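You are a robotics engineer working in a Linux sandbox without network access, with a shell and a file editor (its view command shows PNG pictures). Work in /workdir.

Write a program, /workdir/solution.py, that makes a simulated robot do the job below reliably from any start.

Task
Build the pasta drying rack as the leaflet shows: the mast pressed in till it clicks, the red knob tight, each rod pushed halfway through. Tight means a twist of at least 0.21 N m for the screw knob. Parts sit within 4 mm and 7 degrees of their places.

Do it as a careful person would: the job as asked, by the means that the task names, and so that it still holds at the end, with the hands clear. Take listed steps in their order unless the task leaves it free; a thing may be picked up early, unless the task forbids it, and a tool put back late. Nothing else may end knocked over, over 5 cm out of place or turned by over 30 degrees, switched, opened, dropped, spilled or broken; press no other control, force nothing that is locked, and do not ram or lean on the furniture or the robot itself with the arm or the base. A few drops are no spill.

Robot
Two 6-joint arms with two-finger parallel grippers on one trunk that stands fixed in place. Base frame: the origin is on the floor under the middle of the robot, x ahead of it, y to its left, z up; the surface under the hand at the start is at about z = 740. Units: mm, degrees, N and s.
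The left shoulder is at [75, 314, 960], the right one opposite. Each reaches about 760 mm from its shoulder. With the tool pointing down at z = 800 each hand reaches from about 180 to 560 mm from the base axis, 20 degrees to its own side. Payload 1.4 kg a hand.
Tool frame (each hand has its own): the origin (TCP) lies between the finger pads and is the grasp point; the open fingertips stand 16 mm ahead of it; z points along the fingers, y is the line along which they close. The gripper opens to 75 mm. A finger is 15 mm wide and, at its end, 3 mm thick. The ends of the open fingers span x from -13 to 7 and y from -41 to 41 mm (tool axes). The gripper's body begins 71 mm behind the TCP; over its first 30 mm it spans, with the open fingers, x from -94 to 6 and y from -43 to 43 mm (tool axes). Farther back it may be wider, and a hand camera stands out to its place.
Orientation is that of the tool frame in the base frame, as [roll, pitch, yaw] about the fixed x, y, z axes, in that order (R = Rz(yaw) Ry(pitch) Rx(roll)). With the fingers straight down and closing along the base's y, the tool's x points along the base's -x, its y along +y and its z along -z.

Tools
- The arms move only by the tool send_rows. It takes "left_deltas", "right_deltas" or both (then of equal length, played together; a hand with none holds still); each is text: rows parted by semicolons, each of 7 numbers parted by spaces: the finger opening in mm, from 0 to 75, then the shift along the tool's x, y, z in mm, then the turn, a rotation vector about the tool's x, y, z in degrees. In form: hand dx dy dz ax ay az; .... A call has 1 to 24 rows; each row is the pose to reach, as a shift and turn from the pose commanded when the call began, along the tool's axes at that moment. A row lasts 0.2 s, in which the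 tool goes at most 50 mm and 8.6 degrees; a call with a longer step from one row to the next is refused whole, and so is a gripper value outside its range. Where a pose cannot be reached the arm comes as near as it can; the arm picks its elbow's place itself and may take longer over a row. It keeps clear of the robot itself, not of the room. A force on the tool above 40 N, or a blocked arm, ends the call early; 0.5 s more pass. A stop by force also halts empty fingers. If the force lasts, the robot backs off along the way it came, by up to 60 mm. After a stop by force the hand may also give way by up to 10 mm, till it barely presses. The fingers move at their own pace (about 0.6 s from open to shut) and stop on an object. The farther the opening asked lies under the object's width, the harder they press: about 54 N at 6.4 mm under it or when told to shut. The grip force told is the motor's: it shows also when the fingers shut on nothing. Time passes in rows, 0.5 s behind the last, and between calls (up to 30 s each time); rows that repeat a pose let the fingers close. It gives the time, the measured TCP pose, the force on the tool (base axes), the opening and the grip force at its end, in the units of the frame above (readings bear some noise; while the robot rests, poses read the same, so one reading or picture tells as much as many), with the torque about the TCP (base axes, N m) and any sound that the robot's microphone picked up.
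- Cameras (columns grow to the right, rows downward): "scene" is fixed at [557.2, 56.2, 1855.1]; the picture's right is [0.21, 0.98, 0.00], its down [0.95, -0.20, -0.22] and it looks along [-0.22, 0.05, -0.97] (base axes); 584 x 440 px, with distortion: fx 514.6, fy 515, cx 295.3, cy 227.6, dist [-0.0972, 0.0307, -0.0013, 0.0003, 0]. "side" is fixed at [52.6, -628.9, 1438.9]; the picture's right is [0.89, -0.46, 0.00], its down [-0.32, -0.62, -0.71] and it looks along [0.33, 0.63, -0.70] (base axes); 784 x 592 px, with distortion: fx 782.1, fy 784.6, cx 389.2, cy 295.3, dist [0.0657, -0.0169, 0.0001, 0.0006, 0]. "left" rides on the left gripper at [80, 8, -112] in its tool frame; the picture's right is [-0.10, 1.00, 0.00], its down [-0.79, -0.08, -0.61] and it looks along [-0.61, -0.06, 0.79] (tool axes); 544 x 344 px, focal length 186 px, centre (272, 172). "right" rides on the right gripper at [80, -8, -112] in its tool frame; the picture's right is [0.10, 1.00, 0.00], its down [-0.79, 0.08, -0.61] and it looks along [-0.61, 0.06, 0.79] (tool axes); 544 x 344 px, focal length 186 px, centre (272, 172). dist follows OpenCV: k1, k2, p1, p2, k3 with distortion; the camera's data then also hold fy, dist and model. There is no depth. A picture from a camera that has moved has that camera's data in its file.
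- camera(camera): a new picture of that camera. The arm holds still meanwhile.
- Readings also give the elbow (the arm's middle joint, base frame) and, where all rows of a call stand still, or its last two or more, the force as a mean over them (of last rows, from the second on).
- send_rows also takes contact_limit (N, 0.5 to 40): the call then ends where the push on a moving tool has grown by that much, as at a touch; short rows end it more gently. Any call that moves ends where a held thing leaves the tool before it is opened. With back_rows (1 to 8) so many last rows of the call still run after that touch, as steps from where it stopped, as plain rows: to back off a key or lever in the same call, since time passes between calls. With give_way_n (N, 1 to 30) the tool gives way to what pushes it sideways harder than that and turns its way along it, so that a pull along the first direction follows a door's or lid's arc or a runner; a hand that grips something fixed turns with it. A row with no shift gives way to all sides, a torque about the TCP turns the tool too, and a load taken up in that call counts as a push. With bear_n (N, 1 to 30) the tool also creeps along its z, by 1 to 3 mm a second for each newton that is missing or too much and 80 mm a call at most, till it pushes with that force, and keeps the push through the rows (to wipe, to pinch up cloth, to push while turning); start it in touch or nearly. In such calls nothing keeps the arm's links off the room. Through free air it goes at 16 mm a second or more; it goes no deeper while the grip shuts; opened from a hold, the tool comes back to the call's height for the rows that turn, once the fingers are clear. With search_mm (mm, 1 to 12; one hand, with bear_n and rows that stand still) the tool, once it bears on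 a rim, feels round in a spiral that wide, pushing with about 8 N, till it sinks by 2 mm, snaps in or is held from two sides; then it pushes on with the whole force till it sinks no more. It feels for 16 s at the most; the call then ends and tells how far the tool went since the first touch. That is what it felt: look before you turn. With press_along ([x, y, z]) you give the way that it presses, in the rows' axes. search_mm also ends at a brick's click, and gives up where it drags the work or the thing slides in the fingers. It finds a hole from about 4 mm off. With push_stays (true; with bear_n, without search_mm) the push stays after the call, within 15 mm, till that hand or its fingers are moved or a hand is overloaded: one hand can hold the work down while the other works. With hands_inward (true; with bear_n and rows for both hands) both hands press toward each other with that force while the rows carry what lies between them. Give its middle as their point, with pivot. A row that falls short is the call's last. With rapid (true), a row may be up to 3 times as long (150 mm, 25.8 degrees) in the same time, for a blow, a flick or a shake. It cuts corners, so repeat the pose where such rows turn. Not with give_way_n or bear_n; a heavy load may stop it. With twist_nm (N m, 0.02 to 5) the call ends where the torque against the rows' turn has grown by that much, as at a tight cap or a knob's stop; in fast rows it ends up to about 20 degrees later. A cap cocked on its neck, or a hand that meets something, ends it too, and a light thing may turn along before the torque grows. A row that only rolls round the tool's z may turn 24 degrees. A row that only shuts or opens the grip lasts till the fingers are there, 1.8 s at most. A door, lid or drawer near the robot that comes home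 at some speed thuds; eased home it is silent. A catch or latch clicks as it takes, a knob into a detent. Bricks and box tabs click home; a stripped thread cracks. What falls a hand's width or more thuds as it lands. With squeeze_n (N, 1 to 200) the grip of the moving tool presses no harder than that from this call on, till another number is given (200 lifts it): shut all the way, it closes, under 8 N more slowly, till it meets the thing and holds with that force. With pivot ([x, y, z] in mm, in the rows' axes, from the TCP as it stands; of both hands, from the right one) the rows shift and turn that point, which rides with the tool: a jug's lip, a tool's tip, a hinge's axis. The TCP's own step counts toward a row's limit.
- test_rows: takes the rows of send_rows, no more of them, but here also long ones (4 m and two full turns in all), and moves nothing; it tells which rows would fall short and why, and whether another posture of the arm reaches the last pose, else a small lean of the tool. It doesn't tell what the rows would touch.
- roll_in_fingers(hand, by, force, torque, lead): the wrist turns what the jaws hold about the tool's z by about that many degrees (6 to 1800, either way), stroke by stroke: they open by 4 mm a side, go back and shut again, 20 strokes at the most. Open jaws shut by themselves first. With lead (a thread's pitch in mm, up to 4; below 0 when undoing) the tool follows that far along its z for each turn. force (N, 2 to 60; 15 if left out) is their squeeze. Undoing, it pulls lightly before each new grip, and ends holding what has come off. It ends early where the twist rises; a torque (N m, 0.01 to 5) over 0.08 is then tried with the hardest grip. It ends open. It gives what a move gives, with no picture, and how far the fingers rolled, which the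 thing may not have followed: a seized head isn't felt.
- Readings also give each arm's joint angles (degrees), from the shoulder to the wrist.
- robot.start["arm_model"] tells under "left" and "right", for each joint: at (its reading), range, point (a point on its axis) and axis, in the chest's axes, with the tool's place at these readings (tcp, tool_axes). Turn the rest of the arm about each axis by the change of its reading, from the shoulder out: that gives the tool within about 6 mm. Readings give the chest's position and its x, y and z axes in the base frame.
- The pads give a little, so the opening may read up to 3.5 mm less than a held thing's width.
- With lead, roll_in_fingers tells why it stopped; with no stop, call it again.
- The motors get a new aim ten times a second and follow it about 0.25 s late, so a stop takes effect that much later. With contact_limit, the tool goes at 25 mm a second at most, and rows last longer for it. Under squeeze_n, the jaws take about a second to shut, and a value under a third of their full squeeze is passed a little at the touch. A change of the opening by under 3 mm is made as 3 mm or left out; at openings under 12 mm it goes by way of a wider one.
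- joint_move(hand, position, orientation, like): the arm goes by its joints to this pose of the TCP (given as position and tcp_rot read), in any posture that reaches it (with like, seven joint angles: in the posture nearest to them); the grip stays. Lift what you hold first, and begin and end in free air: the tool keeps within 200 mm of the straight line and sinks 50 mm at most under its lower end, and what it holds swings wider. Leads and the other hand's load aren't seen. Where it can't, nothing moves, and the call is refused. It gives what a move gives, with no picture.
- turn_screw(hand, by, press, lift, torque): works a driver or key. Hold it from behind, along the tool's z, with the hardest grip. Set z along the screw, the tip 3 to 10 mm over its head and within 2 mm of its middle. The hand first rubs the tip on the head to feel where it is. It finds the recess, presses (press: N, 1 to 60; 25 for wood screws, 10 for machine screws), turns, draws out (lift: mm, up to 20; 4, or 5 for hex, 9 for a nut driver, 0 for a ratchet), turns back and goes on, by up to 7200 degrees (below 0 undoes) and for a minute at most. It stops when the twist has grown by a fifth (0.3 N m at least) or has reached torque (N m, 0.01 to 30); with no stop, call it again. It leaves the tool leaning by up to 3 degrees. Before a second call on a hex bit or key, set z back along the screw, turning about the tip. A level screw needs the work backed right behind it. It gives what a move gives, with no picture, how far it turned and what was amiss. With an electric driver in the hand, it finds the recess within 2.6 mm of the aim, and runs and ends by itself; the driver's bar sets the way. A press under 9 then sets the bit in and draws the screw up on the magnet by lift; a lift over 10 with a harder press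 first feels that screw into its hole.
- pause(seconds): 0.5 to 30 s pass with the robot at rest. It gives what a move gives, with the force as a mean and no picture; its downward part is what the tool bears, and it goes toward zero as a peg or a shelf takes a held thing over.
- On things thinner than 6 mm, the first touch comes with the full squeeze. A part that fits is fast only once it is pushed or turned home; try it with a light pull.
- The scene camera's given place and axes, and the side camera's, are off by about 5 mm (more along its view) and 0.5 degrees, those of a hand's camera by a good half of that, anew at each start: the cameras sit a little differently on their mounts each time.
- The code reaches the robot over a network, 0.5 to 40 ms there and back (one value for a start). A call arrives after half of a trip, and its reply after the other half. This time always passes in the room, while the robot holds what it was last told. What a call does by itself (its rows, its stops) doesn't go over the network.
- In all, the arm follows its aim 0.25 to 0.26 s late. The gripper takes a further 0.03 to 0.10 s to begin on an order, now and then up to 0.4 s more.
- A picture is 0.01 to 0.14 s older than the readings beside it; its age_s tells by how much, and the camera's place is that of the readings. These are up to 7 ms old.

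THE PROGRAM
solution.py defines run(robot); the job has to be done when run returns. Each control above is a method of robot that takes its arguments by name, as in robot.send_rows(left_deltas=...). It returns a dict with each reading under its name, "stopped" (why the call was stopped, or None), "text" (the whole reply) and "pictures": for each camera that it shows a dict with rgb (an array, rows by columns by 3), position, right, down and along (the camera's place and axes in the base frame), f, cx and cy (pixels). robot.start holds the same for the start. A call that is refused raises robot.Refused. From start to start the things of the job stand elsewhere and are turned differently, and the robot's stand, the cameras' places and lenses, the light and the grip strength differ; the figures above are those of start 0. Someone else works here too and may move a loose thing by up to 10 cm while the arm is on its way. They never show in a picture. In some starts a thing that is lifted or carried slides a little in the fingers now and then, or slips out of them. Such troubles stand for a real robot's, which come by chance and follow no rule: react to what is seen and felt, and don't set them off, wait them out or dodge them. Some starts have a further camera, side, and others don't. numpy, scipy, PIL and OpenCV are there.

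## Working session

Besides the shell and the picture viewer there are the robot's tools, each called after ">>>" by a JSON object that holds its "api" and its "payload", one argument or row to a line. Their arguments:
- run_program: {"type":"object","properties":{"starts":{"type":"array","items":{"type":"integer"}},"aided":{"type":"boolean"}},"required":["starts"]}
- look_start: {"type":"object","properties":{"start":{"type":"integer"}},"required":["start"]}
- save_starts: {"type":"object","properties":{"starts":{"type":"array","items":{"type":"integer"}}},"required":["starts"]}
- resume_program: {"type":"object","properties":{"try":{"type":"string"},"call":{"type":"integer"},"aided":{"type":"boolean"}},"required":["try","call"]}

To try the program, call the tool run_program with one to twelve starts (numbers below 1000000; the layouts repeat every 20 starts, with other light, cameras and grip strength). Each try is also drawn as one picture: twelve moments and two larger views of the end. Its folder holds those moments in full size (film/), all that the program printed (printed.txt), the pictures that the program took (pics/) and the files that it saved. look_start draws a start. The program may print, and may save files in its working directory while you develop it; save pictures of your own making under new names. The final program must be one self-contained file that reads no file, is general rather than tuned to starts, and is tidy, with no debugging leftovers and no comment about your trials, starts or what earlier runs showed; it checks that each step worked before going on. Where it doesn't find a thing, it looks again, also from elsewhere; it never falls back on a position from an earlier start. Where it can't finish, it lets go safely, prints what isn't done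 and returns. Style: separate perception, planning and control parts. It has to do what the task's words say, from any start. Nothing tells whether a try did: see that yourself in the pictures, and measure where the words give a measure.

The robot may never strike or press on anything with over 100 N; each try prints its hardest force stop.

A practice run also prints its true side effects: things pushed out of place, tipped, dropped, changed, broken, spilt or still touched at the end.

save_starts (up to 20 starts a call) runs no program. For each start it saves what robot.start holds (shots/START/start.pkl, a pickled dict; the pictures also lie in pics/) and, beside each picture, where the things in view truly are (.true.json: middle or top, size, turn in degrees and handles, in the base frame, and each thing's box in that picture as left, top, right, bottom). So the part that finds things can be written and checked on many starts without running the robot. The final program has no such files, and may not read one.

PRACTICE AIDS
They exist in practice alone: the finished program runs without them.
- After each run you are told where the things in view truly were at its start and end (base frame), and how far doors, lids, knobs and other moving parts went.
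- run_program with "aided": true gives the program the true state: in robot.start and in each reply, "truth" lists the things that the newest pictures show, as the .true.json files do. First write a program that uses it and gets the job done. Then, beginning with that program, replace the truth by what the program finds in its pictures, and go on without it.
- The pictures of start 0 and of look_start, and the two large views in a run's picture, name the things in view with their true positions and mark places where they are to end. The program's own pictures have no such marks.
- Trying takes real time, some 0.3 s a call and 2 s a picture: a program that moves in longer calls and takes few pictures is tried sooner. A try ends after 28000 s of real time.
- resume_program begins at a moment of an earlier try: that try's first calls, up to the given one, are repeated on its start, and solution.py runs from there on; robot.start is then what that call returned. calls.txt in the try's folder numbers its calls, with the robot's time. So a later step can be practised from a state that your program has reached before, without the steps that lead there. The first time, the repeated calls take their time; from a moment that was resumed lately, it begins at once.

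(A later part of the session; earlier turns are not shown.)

```bash
cd /workdir; sed -n 105,122p src/d_vision.py; cat src/e_finder.py src/f_room.py
```

```text
        """Pixels of points, and their change for a millimetre along each base axis."""
        pixels = self.project(points[:, None] + np.vstack([np.zeros(3), np.eye(3) * 0.01]))[0]
        return pixels[:, 0], (pixels[:, 1:] - pixels[:, :1]) * 100

    def rays(self, pixels):
        lens = np.array([[self.focal[0], 0, self.centre[0]], [0, self.focal[1], self.centre[1]], [0, 0, 1]])
        xy = cv2.undistortPoints(np.asarray(pixels, float).reshape(-1, 1, 2), lens, self.dist).reshape(-1, 2)
        return np.column_stack([xy, np.ones(len(xy))]) @ self.pose[:3, :3].T

    def on_plane(self, pixels, height):
        rays = self.rays(pixels)
        return self.pose[:3, 3] + rays * ((height - self.pose[2, 3]) / np.minimum(rays[:, 2:], -1e-3))


def lookup(image, pixels):
    pixels = np.ascontiguousarray(pixels, np.float32)
    return cv2.remap(image, pixels, None, cv2.INTER_LINEAR, borderMode=cv2.BORDER_REPLICATE)



# =====================================================================================
# Perception: finding parts that lie on the table
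# =====================================================================================

CELL = 3.0
WHOLE_TABLE = (90.0, -850.0), (1080.0, 850.0)
LYING_SIGMA = np.array([6, 6, 0.15, 0.1, 0.1, 8])


@functools.cache
def probes(lie):
    """Points round a lying part's footprint, just inside and just outside it, in sectors: (sector, point, xy)."""
    half = int(lie.size[:2].max() / 2) + 12
    footprint = np.zeros((2 * half + 1, 2 * half + 1), np.uint8)
    for solid in SHAPES[lie.kind].solids:
        corners = np.round(place(lie.pose, solid.corners)[:, :2] + half).astype(np.int32)
        cv2.fillConvexPoly(footprint, cv2.convexHull(corners), 1)
    rings = []
    for image, gap in ((footprint, 3.5), (1 - footprint, 5.0)):
        ring = np.argwhere(np.abs(cv2.distanceTransform(image, cv2.DIST_L2, 5) - gap - 0.5) <= 0.5)[:, ::-1] - half
        length, width = lie.size[:2] / 2
        at_end = np.abs(ring[:, 0]) - length > np.abs(ring[:, 1]) - width - 1
        quarter = 2 + (ring[:, 0] > 0) + 2 * (ring[:, 1] > 0)
        sector = np.where(at_end, ring[:, 0] > 0, quarter)
        if lie.kind == "mast":
            sector = np.where(np.abs(ring[:, 0]) > length - 32, ring[:, 0] > 0, quarter)
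        members = [ring[sector == k] for k in range(6)]
        members = [m[np.argsort(np.arctan2(*(m - m.mean(0) * 0.5).T))] for m in members]
        rings.append(np.array([m[((np.arange(6) + 0.5) * len(m) / 6).astype(int)] for m in members]))
    return rings


class TopView:
    """A picture laid flat at several heights over a part of the table, less what known things hide."""

    def __init__(self, picture, known, window=WHOLE_TABLE):
        self.picture, self.known, self.origin = picture, list(known), np.array(window[0])
        self.grid = np.stack(np.meshgrid(*(np.arange(low, high, CELL) for low, high in zip(*window)), indexing="ij"), -1)
        coarse = np.stack(np.meshgrid(*(np.arange(1.0, size, 3) for size in picture.size)), -1)
        eye, spots = picture.pose[:3, 3], picture.on_plane(coarse, TABLE_Z)
        spots = eye + unit(spots - eye) * np.minimum(np.linalg.norm(spots - eye, axis=1), 2500)[:, None]
        small = [body for body in known if body.kind != "leaflet"]
        masks = hidden(eye, spots, picture.screens + [b for b in known if b.kind == "leaflet"], 3), hidden(eye, spots, small, 1)
        self.screened, self.taken = (cv2.resize(mask.reshape(coarse.shape[:2]).astype(np.float32), tuple(picture.size))
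                                     for mask in masks)
        self._pixels = {}

    def flat(self, image, height):
        if height not in self._pixels:
            pixels, inside = self.picture.project(np.dstack([self.grid, np.full(self.grid.shape[:2], height)]))
            self._pixels[height] = np.where(inside[..., None], pixels, -9).astype(np.float32)
        return cv2.remap(image, self._pixels[height], None, cv2.INTER_LINEAR)

    def mat(self):
        return self.flat(self.picture.likeness(MAT) * (1 - self.screened), TABLE_Z)

    def table_span(self):
        """The least and the greatest x and y of the largest stretch of table top; None if there is none."""
        mat = cv2.morphologyEx((self.mat() > 0.6).astype(np.uint8), cv2.MORPH_OPEN, np.ones((7, 7)))
        labels = cv2.connectedComponents(cv2.dilate(mat | (self.flat(self.screened, TABLE_Z) > 0.5), np.ones((9, 9))))[1]
        if not mat.any():
            return None
        cells = np.argwhere(mat & (labels == np.bincount(labels[mat > 0]).argmax()))
        return self.origin + CELL * np.percentile(cells, (0.05, 99.95), axis=0)

    def leaflet(self, table):
        """The leaflet, by its white sheet with the table top before it and beside it; None if it doesn't show."""
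        mat, paper = (self.picture.likeness(material) * (1 - self.screened) for material in (MAT, MARBLE))
        pad, across = 100, np.linspace(-200, 200, 21)
        floor, sheet = np.pad(self.flat(mat - paper, TABLE_Z), pad), np.pad(self.flat(paper - mat, TABLE_Z + 10), pad)
        cells = np.argwhere((np.roll(floor, 3, 0) > 0.4) & (np.roll(sheet, -4, 0) > 0.3))
        cells = cells[self.origin[0] + CELL * (cells[:, 0] - pad) < table[1, 0] - 90]
        best = 0.9, None
        for yaw in np.arange(-30, 31, 1.5) if len(cells) else ():
            def mean(image, ahead, aside):
                spots = np.stack(np.broadcast_arrays(ahead, aside), -1) @ rot_z(yaw)[:2, :2].T
                return image[tuple((cells[:, None] + np.round(spots / CELL).astype(int)).transpose(2, 0, 1))].mean(1)
            score = mean(floor, -7, across) + mean(sheet, 13, across) + 0.3 * mean(floor, 8, np.array([-240, -224, 224, 240]))
            if score.max() > best[0]:
                best = score.max(), shift(*self.origin + CELL * (cells[score.argmax()] - pad), TABLE_Z) @ rot_z(yaw)
        return None if best[1] is None else Body("leaflet", best[1] @ rot_y(30))

    def candidates(self, lie, count):
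        """The places and turns at which the lie fits the colours best: (score, x, y, yaw)."""
        like = self.picture.likeness(SHAPES[lie.kind].material) * (1 - self.screened) * (1 - self.taken)
        low, middle, high = (self.flat(like, height) for height in lie.heights)
        unseen = 1 - self.flat(1 - self.screened, lie.heights[1])
        inside = cv2.GaussianBlur(middle, (0, 0), 0.4) + 0.3 * unseen
        outside = np.minimum(low, high) + 0.15 * unseen
        likely = cv2.dilate(middle, np.ones((7, 7) if lie.size[1] > 20 and lie.size[2] > 10 else (3, 3))) > 0.5
        likely &= cv2.blur(self.mat(), (int(lie.size[1] / CELL) + 25,) * 2) > 0.08
        cells = np.argwhere(likely)
        if not len(cells):
            return []
        pad = int(lie.size[:2].max() / CELL)
        inside, outside = np.pad(inside, pad), np.pad(outside, pad)
        strides = np.array([inside.shape[1], 1])
        index, inside, outside = (cells + pad) @ strides, inside.ravel(), outside.ravel()
        best, best_yaw = np.zeros(len(cells)), np.zeros(len(cells))
        for yaw in np.arange(0, max(lie.period, 1), min(15, 540 / lie.size[0])):
            within, without = (np.round(ring @ rot_z(yaw)[:2, :2].T / CELL).astype(int) @ strides for ring in probes(lie))
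            hopeful = np.flatnonzero(inside[index[:, None] + within[:, 3]].mean(1) > 0.45)
            at = index[hopeful, None, None]
            sectors = inside[at + within].mean(2) - outside[at + without].mean(2)
            score = 0.65 * sectors.mean(1) + 0.35 * sectors.min(1)
            better = score > best[hopeful]
            best[hopeful[better]], best_yaw[hopeful[better]] = score[better], yaw
        found, places = [], self.origin + cells * CELL
        while len(found) < count and best.max() > 0.52:
            k = best.argmax()
            found.append((best[k], *places[k], best_yaw[k]))
            off = np.abs((places - places[k]) @ rot_z(best_yaw[k])[:2, :2])
            best[(off < lie.size[:2] / 2 + 8).all(1)] = 0
        return found

    def check(self, lie, pose):
        """Fits one candidate to the edges. Gives it, and how well its edges were found."""
        estimator, body = Estimator(), Body(lie.kind, pose)
        estimator.restart(body, pose, LYING_SIGMA, axes=shift(*body.middle))
        picture = self.picture.frozen()
        reach = int(np.clip(5 * picture.focal[0] / np.linalg.norm(body.middle - picture.pose[:3, 3]), 3, 8))
        edges = estimator.fit([picture], [body], self.known, (reach, 2))[0]
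        share, count = edges.support()
        whole = Edges(picture.bare(), [body]).outline.sum()
        holes = edges.misses(0.7)[1][edges.inner] > 0.06
        share *= min(1, count / max(0.6 * whole, 8))
        return body.at(body.pose), share, holes.mean() if len(holes) > 3 else 0.8, self._filling(body)

    def _filling(self, body):
        """How well the body's colour fills its outline and how far the table top shows round it."""
        picture, eye = self.picture, self.picture.pose[:3, 3]
        corners = picture.project(place(body.pose, body.shape.corners))[0]
        low, high = np.maximum(corners.min(0) - 6, 0), np.minimum(corners.max(0) + 6, picture.size)
        if (high - low).min() < 3:
            return 0.0
        stride = max(1.0, np.sqrt(np.prod(high - low) / 4000))
        pixels = np.stack(np.meshgrid(*(np.arange(a, b, stride) for a, b in zip(low, high))), -1)
        covered = hidden(eye, eye + 3000 * unit(picture.rays(pixels)), [body], 0).reshape(pixels.shape[:2]).astype(np.uint8)
        near, far = (cv2.dilate(covered, np.ones((n, n))) for n in (3, 7))
        plain = 1 - np.maximum(lookup(self.screened, pixels), lookup(self.taken, pixels))
        alike, mat = (lookup(picture.likeness(material), pixels) for material in (body.shape.material, MAT))
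        holed = np.maximum(alike, 0.8 * (1 - mat) * ramp(lookup(picture.light, pixels), 4.2, 3.8))
        shares = [(like * area * plain).sum() / ((area * plain).sum() + 1)
                  for like, area in ((holed, covered), (np.maximum(mat, 0.5 * (1 - alike)), far - near))]
        return shares[0] * shares[1]


def overlap(a, b):
    """Whether two bodies take up the same room."""
    for one, other in ((a, b), (b, a)):
        points = np.vstack([solid.middle + (solid.corners - solid.middle) * share for solid in one.shape.solids
                            for share in np.linspace(0, 0.9, 10)])
        points = place(inverse(other.pose) @ one.pose, points)
        if min(solid.clearance(points).min() for solid in other.shape.solids) < -3:
            return True
    return False


def find_parts(picture, kinds, known, window=WHOLE_TABLE, any_lie=False):
    """Finds as many as it can of the kinds, which may repeat. Gives (body, lie) for each."""
    kinds, found = list(kinds), []
    while kinds:
        view, offers = TopView(picture, known + [body for body, _ in found], window), []
        for lie in LIES:
            if lie.kind in kinds and (lie.usual or any_lie):
                for score, *spot in view.candidates(lie, kinds.count(lie.kind) + 1):
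                    body, share, holes, filling = view.check(lie, lie.at(*spot))
                    note('   offer', lie.kind, lie.usual, body.middle, np.array([score, share, holes, filling]), level=2)  # dev
                    if share > 0.8 and holes > 0.72 and filling > 0.55:
                        offers.append((score + share + filling + 0.3 * holes + 0.05 * lie.usual, body, lie))
        before = len(found)
        for _, body, lie in sorted(offers, key=lambda offer: -offer[0]):
            if body.kind in kinds and not any(overlap(body, other) for other in known + [b for b, _ in found]):
                kinds.remove(body.kind)
                found.append((body, lie))
        if len(found) == before:
            break
    return found


# =====================================================================================
# Planning: clearances and paths
# =====================================================================================

FAR = 30.0
TRANSIT_MARGIN = 12.0


def load_balls(body, pose):
    """Balls round a body, which is at the pose in the tool frame."""
    balls = []
    for solid in body.shape.solids:
        half = np.ptp(solid.corners, axis=0) / 2
        way, radius = np.eye(3)[half.argmax()] * half.max(), np.hypot(*np.sort(half)[:2])
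        count = int(np.clip(2 * half.max() / radius, 2, 22))
        ends = place(pose, [solid.middle - way * (1 - 1 / count), solid.middle + way * (1 - 1 / count)])
        balls.append(chain((*ends[0], radius), (*ends[1], radius), count))
    return np.vstack(balls)


def furniture(table):
    """The table, and a wall at each of its three far edges."""
    (front, right), (back, left) = table
    top = Shape(MAT).add_solid(box((front - 10, 2000), both(2000), (TABLE_Z - 200, TABLE_Z)))
    walls = Shape(MAT).add_solid(box((back - 10, 2000), both(2000), (0, 2000)))
    walls.add_solid(box(both(2000), (-2000, right - 10), (0, 2000))).add_solid(box((front, 2000), (left + 30, 2000), (0, 930)))
    return [Body("table", np.eye(4), shape=top), Body("walls", np.eye(4), shape=walls)]


class Room:
    """What one arm has to keep clear of, as things stand at one moment."""

    def __init__(self, hand, bodies):
        self.hand, self.bodies, self.solids = hand, list(bodies), []
        for body in bodies:
            pose = body.pose
            back, grow = inverse(pose), 12.0 if body.kind in ("hand", "link") else 0.0
            self.solids += [(body, place(pose, solid.middle), solid.radius + grow, solid.planes @ back - (0, 0, 0, grow))
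                            for solid in body.shape.solids]

    def clearance(self, angles, opening, load=(), touch=(), floor=True):
        """For each posture the least gap, less an allowance for the bulky parts.

        The load may meet what is in touch. Without floor, the fingertips and the load may meet the table.
        """
        angles = np.reshape(angles, (-1, 6))
        if len(angles) > 300:
            return np.concatenate([self.clearance(part, opening, load, touch, floor) for part in np.array_split(angles, 2)])
        middles, radii = arm_balls(self.hand, np.nan_to_num(angles), opening, load)
        number = np.arange(len(radii))
        first_link = len(radii) - sum(len(balls) for balls in LINK_BALLS.values())
        is_load, is_link = (number >= first_link - len(load)) & (number < first_link), number >= first_link
        upper_arm = is_link & (number < first_link + len(LINK_BALLS[1]))
        is_tip = (number < FINGER_BALLS) & (radii < 4.2)
        radii = radii + np.where(is_link, 8, np.where(is_load | (number < FINGER_BALLS), 0, 2))
        gaps, squares = np.full(middles.shape[:2], FAR), (middles ** 2).sum(-1)
        low, high = middles.min((0, 1)), middles.max((0, 1))
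        for body, middle, radius, planes in self.solids:
            if np.linalg.norm(middle - np.clip(middle, low, high)) < radius + FAR + radii.max():
                near = squares - 2 * middles @ middle + middle @ middle < (radius + radii + FAR) ** 2
                near[:, (is_load & (body in touch)) | (upper_arm & (body is STAND))] = False
                if body.kind == "table" and not floor:
                    near[:, is_load | is_tip] = False
                near = np.nonzero(near)
                gaps[near] = np.minimum(gaps[near], (planes[:, :3] @ middles[near].T + planes[:, 3:]).max(0) - radii[near[1]])
        far_out = is_load | ((number < first_link - len(load)) & (number >= first_link - len(load) - 3))
        for mine, own in ((far_out, is_link), ((number < first_link) & (number % 3 == 0), upper_arm)):
            between = np.linalg.norm(middles[:, mine, None] - middles[:, None, own], axis=-1) - radii[own]
            gaps[:, mine] = np.minimum(gaps[:, mine], between.min(-1) - radii[mine] + TRANSIT_MARGIN)
        return np.where(np.isnan(angles).any(1), -99.0, gaps.min(1))

    def path(self, start, goal, opening, load=(), margin=TRANSIT_MARGIN):
        """Postures from start to goal, between which the joints can go straight; None if none is found."""
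        rng, nodes = np.random.default_rng(0), np.array([start, goal])
        at_ends = self.clearance(nodes, opening, load) - 1

        def passable(i, j):
            length = travel(nodes[i], nodes[j])
            shares = np.linspace(0, 1, int(length / 10) + 2)
            needed = np.full(len(shares), margin)
            for node, way in ((i, shares), (j, 1 - shares)):
                if node < 2:
                    needed = np.minimum(needed, at_ends[node] + 0.1 * length * way)
            postures = nodes[i] + shares[:, None] * (nodes[j] - nodes[i])
            return all((self.clearance(postures[k::step], opening, load) >= needed[k::step]).all()
                       for k, step in ((len(shares) // 8, max(len(shares) // 4, 1)), (0, 1)))

        checked = {}
        for attempt in range(5):
            if attempt:
                fresh = self._detours(start, goal, attempt, rng)
                fresh = fresh[self.hand.leeway(fresh) > 3]
                nodes = np.vstack([nodes, fresh[self.clearance(fresh, opening, load) > margin + 2][:20]])
            costs = travel(nodes[:, None], nodes[None]) + 40
            for _ in range(60):
                for (i, j), free in checked.items():
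                    costs[i, j] = costs[j, i] = costs[i, j] if free else 0
                before, route = dijkstra(costs, indices=1, return_predecessors=True)[1], [0]
                while before[route[-1]] >= 0:
                    route.append(before[route[-1]])
                if route[-1] != 1:
                    break
                for pair in (tuple(sorted(pair)) for pair in itertools.pairwise(route)):
                    if pair not in checked:
                        checked[pair] = passable(*pair)
                    if not checked[pair]:
                        break
                else:
                    return nodes[route]
        return None

    def _detours(self, start, goal, attempt, rng):
        """Postures to go by: at first the ends lifted or drawn back, later chance ones."""
        if attempt > 1:
            around = start + rng.uniform(0, 1, (60, 1)).round() * (goal - start) * rng.uniform(0.6, 1, (60, 6))
            return around + rng.normal(size=(60, 6)) * (10, 12, 10, 14, 14, 18) * (attempt - 1) - (0, 10, 0, 0, 0, 0)
        ends = np.array([start, goal, (start + goal) / 2])
        poses = self.hand.pose_at(ends[:2])
        moved = [shift(0, 0, 70) @ poses, poses @ shift(0, 0, -70), shift(0, 0, 150) @ poses]
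        return np.vstack([*map(self.hand.angles_for, moved), *(ends - (0, lean, bend, 0, 0, 0) for lean, bend in ((15, 5), (35, -10))),
                          np.column_stack([ends[:, 0], np.tile(FOLDED[1:], (3, 1))])])


FOLDED = np.array([0, -50, 125, 55, 0, 0], float)


def travel(a, b):
    """About how far (mm) the farthest bit of the arm goes between two postures."""
    return np.linalg.norm((a - b) * (8, 8, 7, 5, 4, 3), axis=-1)
```

```bash
cd /workdir; cat src/g_grasps.py src/h_control.py
```

```text
# =====================================================================================
# Planning: grips, and where a gripped part can be taken
# =====================================================================================

HOVER = 45.0
TILTS = np.array([-35, -25, -15, -5, 5, 15, 22, 29, 35, 40, 45, 50, 55])


def tool_axes(azimuth, tilt):
    """The tool pointing down, then leaning by tilt so that it points toward the azimuth."""
    return rot_z(azimuth) @ rot_y(180 - tilt)


def stations(body):
    """Where a lying part may be gripped: (way along it from its middle, drawback)."""
    upright = abs(body.pose[2, 2]) > 0.7
    if body.kind == "mast":
        return [(z - MAST_LENGTH / 2, abs(z - 150) / 25) for z in (45, 75, 105, 130, 155)]
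    if body.kind == "rod":
        return [(s * sign, drawback) for s, drawback in ((0, 0), (45, 1), (56, 0), (105, 2), (116, 4)) for sign in (1, -1)][1:]
    if body.kind in BLOCK_LENGTH:
        end = BLOCK_LENGTH[body.kind] / 2
        return [(s * sign, s / 30) for s in sorted({0, 16, 26, 34, end - 8}) for sign in ((1, -1) if s else (1,))]
    return [(0, 0)] if upright or body.kind == "spacer" else [(1, 0)]


class Grips:
    """Ways to grip a lying part from above: tool poses in the part's frame, with widths and drawbacks."""

    def __init__(self, body):
        pose, size = body.pose, body.shape.size
        corners, upright = place(pose, body.shape.corners), abs(pose[2, 2]) > 0.7
        along = pose[:3, 0 if upright or body.kind in BLOCK_LENGTH else 2]
        step = 180 if not upright or body.kind in BLOCK_LENGTH else 90 if body.kind == "spacer" else 15
        top = corners[:, 2].max() - TABLE_Z
        depth = {"rod": max(top - 15, 1.5), "collar": 1.3, "knob": 7.0}.get(body.kind, 3.5)
        rows = []
        for azimuth, (way, drawback), tilt in itertools.product(heading(along) + np.arange(0, 360, step), stations(body), TILTS):
            axes = tool_axes(azimuth, tilt)
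            corner = np.clip(tilt / 4 - 1.5, -9, 6)
            sunk = -min(place(axes, [(6 - corner, 0, 0), (-9 - corner, 0, 0)])[:, 2])
            for height in (depth, top - 10) if tilt >= 50 and top - 10 > depth + 4 else (depth,):
                tip = np.r_[(body.middle + way * along)[:2], TABLE_Z + height + sunk]
                width = size[np.abs(axes[:3, 1] @ pose[:3, :3]).argmax()]
                rows.append((shift(*tip) @ axes @ shift(-corner, 0, -16), width, drawback + 4 * (height > depth)))
        tools, self.widths, self.drawbacks = map(np.array, zip(*rows))
        self.poses = inverse(pose) @ tools


def open_width(width):
    return min(MAX_OPENING, width + (22 if width > 20 else 13))


class Destination:
    """Where a part is to go: for each variant, the poses that it passes, from hovering to seated."""

    def __init__(self, poses, touch=(), least=None, drawbacks=None):
        self.poses, self.touch = np.asarray(poses), list(touch)
        self.least = self.poses.shape[1] if least is None else least
        self.drawbacks = np.zeros(len(self.poses)) if drawbacks is None else np.asarray(drawbacks)


Plan = collections.namedtuple("Plan", "score side grip width variant reached")


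def merit(leeway, clearance):
    """What the room left to the joints (degrees) and round the arm (mm) is worth; below -50 it won't do."""
    worth = -20 * np.exp(-leeway / 6) - 16 * np.exp(-np.clip(clearance, 0, None) / 5)
    return np.where((leeway > 1.5) & (clearance > 0), worth, -99)


def pick_merits(room, pose, grips, chosen=slice(None)):
    """For each grip, how well the arm can take the part from the pose with it."""
    tools, widths = pose @ grips.poses[chosen], grips.widths[chosen]
    angles = room.hand.angles_for(np.stack([tools, shift(0, 0, HOVER) @ tools], 1))
    leeway, clearance = room.hand.leeway(angles).min(1), np.full(len(tools), -1.0)
    for width in np.unique(widths):
        mine = (widths == width) & (leeway > 1.5)
        if mine.any():
            clearance[mine] = room.clearance(angles[mine], open_width(width), floor=False).reshape(-1, 2).min(1)
    return merit(leeway, clearance)


def best_delivery(room, body, grips, widths, worths, destination, batches=12):
    """The best pair of a grip and a variant of the destination, given what each grip is worth. None if none will do."""
    hand, least = room.hand, destination.least
    angles = hand.angles_for(destination.poses[None] @ grips[:, None, None]).reshape(-1, destination.poses.shape[1], 6)
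    grip_of, variant_of = np.divmod(np.arange(len(angles)), len(destination.poses))
    leeway = np.minimum.accumulate(hand.leeway(angles), axis=1)
    worths = worths[grip_of] - destination.drawbacks[variant_of]
    hopes = merit(leeway[:, least - 1], FAR) + worths
    order = np.argsort(-hopes)
    best = Plan(-70, *[None] * 5)
    for batch in np.split(order[:100 * batches], range(100, min(len(order), 100 * batches), 100)):
        batch = batch[hopes[batch] > best.score + 0.5]
        if not len(batch):
            break
        clearance = room.clearance(angles[batch, least - 1], widths[grip_of[batch]].max() + 4, floor=False)
        bounds = merit(leeway[batch, least - 1], clearance) + worths[batch]
        for k, bound in sorted(zip(batch, bounds), key=lambda pair: -pair[1])[:25]:
            if bound > best.score + 0.5:
                grip, width = grips[grip_of[k]], widths[grip_of[k]]
                clearance = room.clearance(angles[k], width + 4, load_balls(body, inverse(grip)), destination.touch, False)
                merits = merit(leeway[k], np.minimum.accumulate(clearance))[least - 1:]
                merits = merits - 2.0 * np.arange(len(merits))[::-1] + worths[k]
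                if merits.max() > best.score:
                    best = Plan(merits.max(), hand.side, grip, width, variant_of[k], least + merits.argmax())
    return best if best.side else None


def best_plan(rooms, body, destination):
    """The best way, with either arm, to take a lying part to the destination in one go."""
    grips, plans = Grips(body), []
    for room in rooms:
        worths = pick_merits(room, body.pose, grips) - grips.drawbacks
        good = worths > -50
        if good.any():
            plans.append(best_delivery(room, body, grips.poses[good], grips.widths[good], worths[good], destination))
    return max(filter(None, plans), default=None, key=lambda plan: plan.score)


def flipped(kind):
    """The part upside down in the same room."""
    return shift(0, 0, SHAPES[kind].size[2]) @ rot_x(180)


STACK = ["short block", "spacer", "medium block", "spacer", "long block", "collar", "knob"]
SEATS = SHOULDER + np.cumsum([0] + [SHAPES[kind].size[2] for kind in STACK[:-1]])
SOCKET_DEPTH = TENON


def into_socket(foot):
    heights = FOOT_HEIGHT + np.array([30, 5, -SOCKET_DEPTH])
    return Destination([[foot.pose @ shift(0, 0, z) @ rot_z(yaw) for z in heights] for yaw in range(0, 360, 90)], [foot])


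def onto_mast(mast, level, yaws, touch):
    """Down the mast to a seat. The last stretch may be left to the part's weight if the hand has no room for it."""
    kind, seat = STACK[level], SEATS[level]
    last = np.arange(min(45, (SHAFT_TOP - seat - 26) // 15 * 15), 0, -15)
    heights = np.r_[MAST_LENGTH + 25, MAST_LENGTH, max(seat, SHAFT_TOP - 26), seat + last, seat]
    flips = [np.eye(4)] if kind == "knob" else [np.eye(4), flipped(kind)]
    poses = [[mast.pose @ shift(0, 0, z) @ rot_z(yaw) @ flip for z in heights] for yaw in yaws for flip in flips]
    return Destination(poses, touch, min(4, len(heights)))


def rod_hole(block, end):
    """The frame of a rod hole's middle, with z through it."""
    return block.pose @ shift(end * (BLOCK_LENGTH[block.kind] / 2 - ROD_HOLE_INSET), 0, BLOCK_HEIGHT / 2) @ rot_x(90)


def through_hole(holes, touch):
    """A rod goes halfway through any of the holes, from either side, either end first and rolled any way."""
    ways = np.array([-ROD_LENGTH - 18 - 25, -ROD_LENGTH, -0.75 * ROD_LENGTH, -ROD_LENGTH / 2])
    return Destination([[hole @ rot_x(side) @ rot_z(roll) @ shift(0, 0, way) @ flip for way in ways] for hole in holes
                        for side in (0, 180) for roll in range(0, 360, 15) for flip in (np.eye(4), flipped("rod"))], touch)


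def viewpoint(room, mount, target, way, things, other_eye=None):
    """A posture from which the hand's camera sees well how things meet at the target, which they reach along the way."""
    hand = room.hand
    axes = np.array([tool_axes(azimuth, tilt) @ rot_z(roll) for azimuth in range(0, 360, 15) for tilt in range(0, 91, 15)
                     for roll in (-80, -40, 0, 40, 80)])
    spots = np.array([(15, 0, 60), (25, 0, 100), (20, 0, 160), (35, 75, 30), (35, -75, 30), (20, 100, 80), (20, -100, 80)])
    angles = hand.angles_for(shift(*target) @ axes[:, None] @ np.array([shift(*-spot) for spot in spots])).reshape(-1, 6)
    angles = np.vstack([hand.angles, angles[hand.leeway(angles) > 6]])
    cameras = hand.pose_at(angles) @ mount
    across = np.linalg.svd(np.array([way]))[2][1:]

    def sharpness(eyes):
        rays = target - eyes
        return (np.eye(3) - unit(rays)[..., None] * unit(rays)[..., None, :]) * 1e6 / (rays ** 2).sum(-1)[..., None, None]

    information = sharpness(cameras[:, :3, 3]) + 0.5 * np.eye(3) + (0 if other_eye is None else sharpness(other_eye))
    costs = np.log(np.trace(across @ np.linalg.inv(information) @ across.T, axis1=1, axis2=2))
    costs += np.minimum(travel(angles, hand.angles), 300) / 1000 + np.exp(-hand.leeway(angles) / 6)
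    local = (inverse(cameras) @ (*target, 1))[:, :3]
    order = np.argsort(costs)
    order = order[(np.abs(local[order, :2]) < local[order, 2:] * (1.0, 0.62)).all(1)][:900]
    order = order[room.clearance(angles[order], hand.opening) > TRANSIT_MARGIN + 3][:60]
    samples = [place(thing.pose, thing.shape.point) for thing in things]
    samples = [points[np.argsort(np.linalg.norm(points - target, axis=1))[:60]] for points in samples]
    screens = [body for body in room.bodies if body.kind not in ("table", "walls")] + list(things)
    best = np.inf, None
    for k in order:
        if costs[k] + 0.3 < best[0]:
            own = arm_bodies(hand, angles[k])[:1]
            seen = [1 - hidden(cameras[k, :3, 3], points, screens + own, -1.2).mean() for points in samples]
            best = min(best, (costs[k] - np.log(min(seen) + 0.01), k))
    return None if best[1] is None else angles[best[1]]


# =====================================================================================
# Control: the robot, its soft arms and its cameras
# =====================================================================================

class Setback(Exception):
    """A step didn't go as planned; it may be tried afresh."""


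class Slipped(Setback):
    """The held part has left the fingers."""


def read_pose(readings, side):
    pose = shift(*readings[side + "_position"])
    pose[:3, :3] = Rotation.from_euler("xyz", readings[side + "_tcp_rot"], degrees=True).as_matrix()
    return pose


class Arm:
    """Moves one arm in true joint angles. Its aims lead the motors by their friction and by the push that is wanted."""

    def __init__(self, rig, side):
        self.rig, self.side, self.hand = rig, side, Hand(side)
        rig.estimator.add(self.hand.parent, (6, 4, 4, 0.5, 0.7, 0.3))
        rig.estimator.add(self.hand, Hand.ERROR_SIGMA)
        self.aim_pose = read_pose(rig.readings, side)
        mount = inverse(self.aim_pose) @ given_pose(rig.readings["pictures"][side])
        self.camera = rig.estimator.add(Frame(mount, self.hand), (1.8, 1.8, 2.2, 0.3, 0.3, 0.3))
        self.friction, self.lead = JOINT_FRICTION.copy(), np.zeros(6)
        self.opening, self.width, self.held = MAX_OPENING, MAX_OPENING, None
        self.hand.set_motors(self.aim)

    @property
    def aim(self):
        return posture(inverse(SHOULDERS[self.side]) @ self.aim_pose)

    @property
    def lag(self):
        return self.aim - self.hand.motors

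    def take_readings(self, readings):
        motors = posture(inverse(SHOULDERS[self.side]) @ read_pose(readings, self.side))
        if not np.isnan(motors).any():
            moved = np.abs(motors - self.hand.motors)
            self.hand.trail = np.where(moved > 0.15, -np.sign(self.aim - motors), self.hand.trail)
            if moved.max() > 0.12:
                self.rig.estimator.fade(self.hand, moved.max())
            self.hand.set_motors(motors)
        self.hand.opening = readings[self.side + "_grip_width"]

    def send(self, aims, **options):
        """Sends the motors through the aims, one a row, with rows put in where a step is too long."""
        aims = np.clip(np.vstack([self.aim, aims]), JOINT_RANGES[:, 0] + 0.3, JOINT_RANGES[:, 1] - 0.3)
        aims[:, 2] = np.minimum(aims[:, 2], 174.5).clip(STRAIGHT_ELBOW)
        counts = np.ceil(self._strides(aims) / 1.15 + 1e-6).astype(int)
        aims = np.vstack([np.linspace(a, b, count + 1)[1:] for a, b, count in zip(aims, aims[1:], counts)])
        poses = SHOULDERS[self.side] @ links(aims)[:, 6]
        for chunk in np.array_split(poses, -(-len(poses) // 24)):
            local = inverse(self.aim_pose) @ chunk
            rows = np.round(np.hstack([local[:, :3, 3], Rotation.from_matrix(local[:, :3, :3]).as_rotvec(degrees=True)]), 3)
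            text = ";".join(f"{self.opening:.1f} " + " ".join(f"{value:.3f}" for value in row) for row in rows)
            self.aim_pose = self.aim_pose @ stepped(rows[-1])
            reply = self.rig.call("send_rows", **{self.side + "_deltas": text}, **options)
            if reply["stopped"]:
                self.anchor()
                raise (Slipped if self.held and self.hand.opening < self.width - 6 else Setback)(str(reply["stopped"]))
        return reply

    def _strides(self, postures):
        """The steps between postures, as shares of a brisk row."""
        poses = links(postures)[:, 6]
        local = inverse(poses[:-1]) @ poses[1:]
        return np.max([np.linalg.norm(local[:, :3, 3], axis=1) / 40, np.abs(np.diff(postures, axis=0)).max(1) / 9,
                       np.degrees(Rotation.from_matrix(local[:, :3, :3]).magnitude()) / 7], axis=0)

    def anchor(self):
        """Makes the aim known again, after the robot has changed it."""
        self.aim_pose, self.lead = read_pose(self.rig.readings, self.side), np.zeros(6)

    def push_lead(self, angles, force, point=None, torque=(0, 0, 0)):
        """How far the aims must lead for the tool to exert a force (N) at a point (tool frame) and a torque (N m)."""
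        at = place(self.hand.pose_at(angles), np.zeros(3) if point is None else point)
        jacobian = self.hand.jacobian(angles, at)
        return (np.degrees(jacobian[:3]).T @ force / 1000 + jacobian[3:].T @ torque) / JOINT_STIFFNESS

    def follow(self, waypoints, pace=1.0, lead=None, rest=1, **options):
        """Goes through true joint angles, easing in and out. lead(angles) gives the lead for a push on the way."""
        waypoints = np.vstack([self.hand.angles, waypoints])
        if np.isnan(waypoints).any():
            raise Setback("out of reach")
        fine = np.vstack([waypoints[:1]] + [np.linspace(a, b, 9)[1:] for a, b in itertools.pairwise(waypoints)])
        along = np.r_[0, np.cumsum(self._strides(fine) + 1e-9)]
        count = int(np.ceil(along[-1] / pace + min(2.0, 4 * along[-1] / pace)))
        speeds = np.minimum(np.minimum(np.arange(count) + 0.7, np.arange(count)[::-1] + 0.5), 2.2)
        angles = np.column_stack([np.interp(np.cumsum(speeds) / speeds.sum() * along[-1], along, joint) for joint in fine.T])
        motors = self.hand.motors + (self.hand.motors_for(angles) - self.hand.motors_for(waypoints[0]))
        drag, aims = np.clip((self.lag - self.lead) / self.friction, -1, 1), []
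        for before, after, true in zip([self.hand.motors, *motors], motors, angles):
            drag = np.clip(drag + (after - before) / 0.12, -1, 1)
            self.lead = np.zeros(6) if lead is None else lead(true)
            aims.append(after + drag * self.friction + self.lead)
        reply = self.send(aims + aims[-1:] * rest, **options)
        trace(self, motors, drag, lead)  # dev
        return reply

    def line(self, pose, pace=0.5, **options):
        """Takes the tool straight to a pose."""
        start = self.hand.pose
        miss = difference(pose, start)
        count = int(max(np.linalg.norm(miss[:3]) / 12, np.linalg.norm(miss[3:]) / 4)) + 1
        return self.follow(self.hand.angles_for(np.array([blend(start, pose, (k + 1) / count) for k in range(count)])), pace, **options)

    def trim(self, pose, point, tolerances, axes=None, tries=4):
        """Brings a point of the tool to where it is when the tool has the pose, by the finer joints where they can.

        The tolerances are along and about the axes. Tells whether they were met.
        """
        weights = np.kron(np.eye(2), np.eye(3) if axes is None else axes[:3, :3].T) / np.asarray(tolerances, float)[:, None]
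        for attempt in range(tries + 1):
            miss = weights @ difference(pose @ shift(*point), self.hand.pose @ shift(*point))
            if np.abs(miss).max() < 1 or attempt == tries:
                break
            effect = weights @ self.hand.jacobian(self.hand.angles, place(self.hand.pose, point))
            options = []
            for coarse in itertools.product((0, 1), repeat=3):
                used = np.r_[coarse, 1, 1, 1]
                change = np.linalg.solve(effect.T @ effect * np.outer(used, used) + 0.2 * np.eye(6), used * (effect.T @ miss))
                scatter = (effect[:, :3] ** 2).sum(0) @ coarse * 0.15 ** 2
                options.append((((effect @ change - miss) ** 2).sum() + scatter, change))
            self.follow([self.hand.angles + min(options, key=lambda option: option[0])[1]])
        return np.abs(miss).max() < 1

    def slacken(self):
        """Sets the aims on the motors, so that the arm pushes on nothing."""
        self.lead = np.zeros(6)
        self.send([self.hand.motors])

    def set_opening(self, opening, **options):
        self.opening = opening
        self.send([self.aim] * 2, **options)


class Rig:
    """The robot with all that is known of its arms and cameras."""

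    def __init__(self, robot):
        self.robot, self.readings, self.estimator = robot, dict(robot.start), Estimator()
        self.arms = {side: Arm(self, side) for side in SHOULDERS}
        self.cameras, self.casts = {}, {}
        for name, data in robot.start["pictures"].items():
            self.casts[name] = colour_cast(data["rgb"])
            self.cameras[name] = (self.arms[name].camera if name in self.arms
                                  else self.estimator.add(Frame(given_pose(data)), (4, 4, 8, 0.45, 0.45, 0.45)))

    def other(self, arm):
        return self.arms["left" if arm.side == "right" else "right"]

    def call(self, name, **arguments):
        reply = getattr(self.robot, name)(**arguments)
        self.readings.update(reply)
        for arm in self.arms.values():
            arm.take_readings(self.readings)
        return reply

    def picture(self, name, data=None):
        data = data or self.robot.camera(camera=name)["pictures"][name]
        picture = Picture(self.cameras[name], data, self.casts[name])
        picture.screens = [STAND] + [body for arm in self.arms.values() for body in arm_bodies(arm.hand)]
        return picture
```

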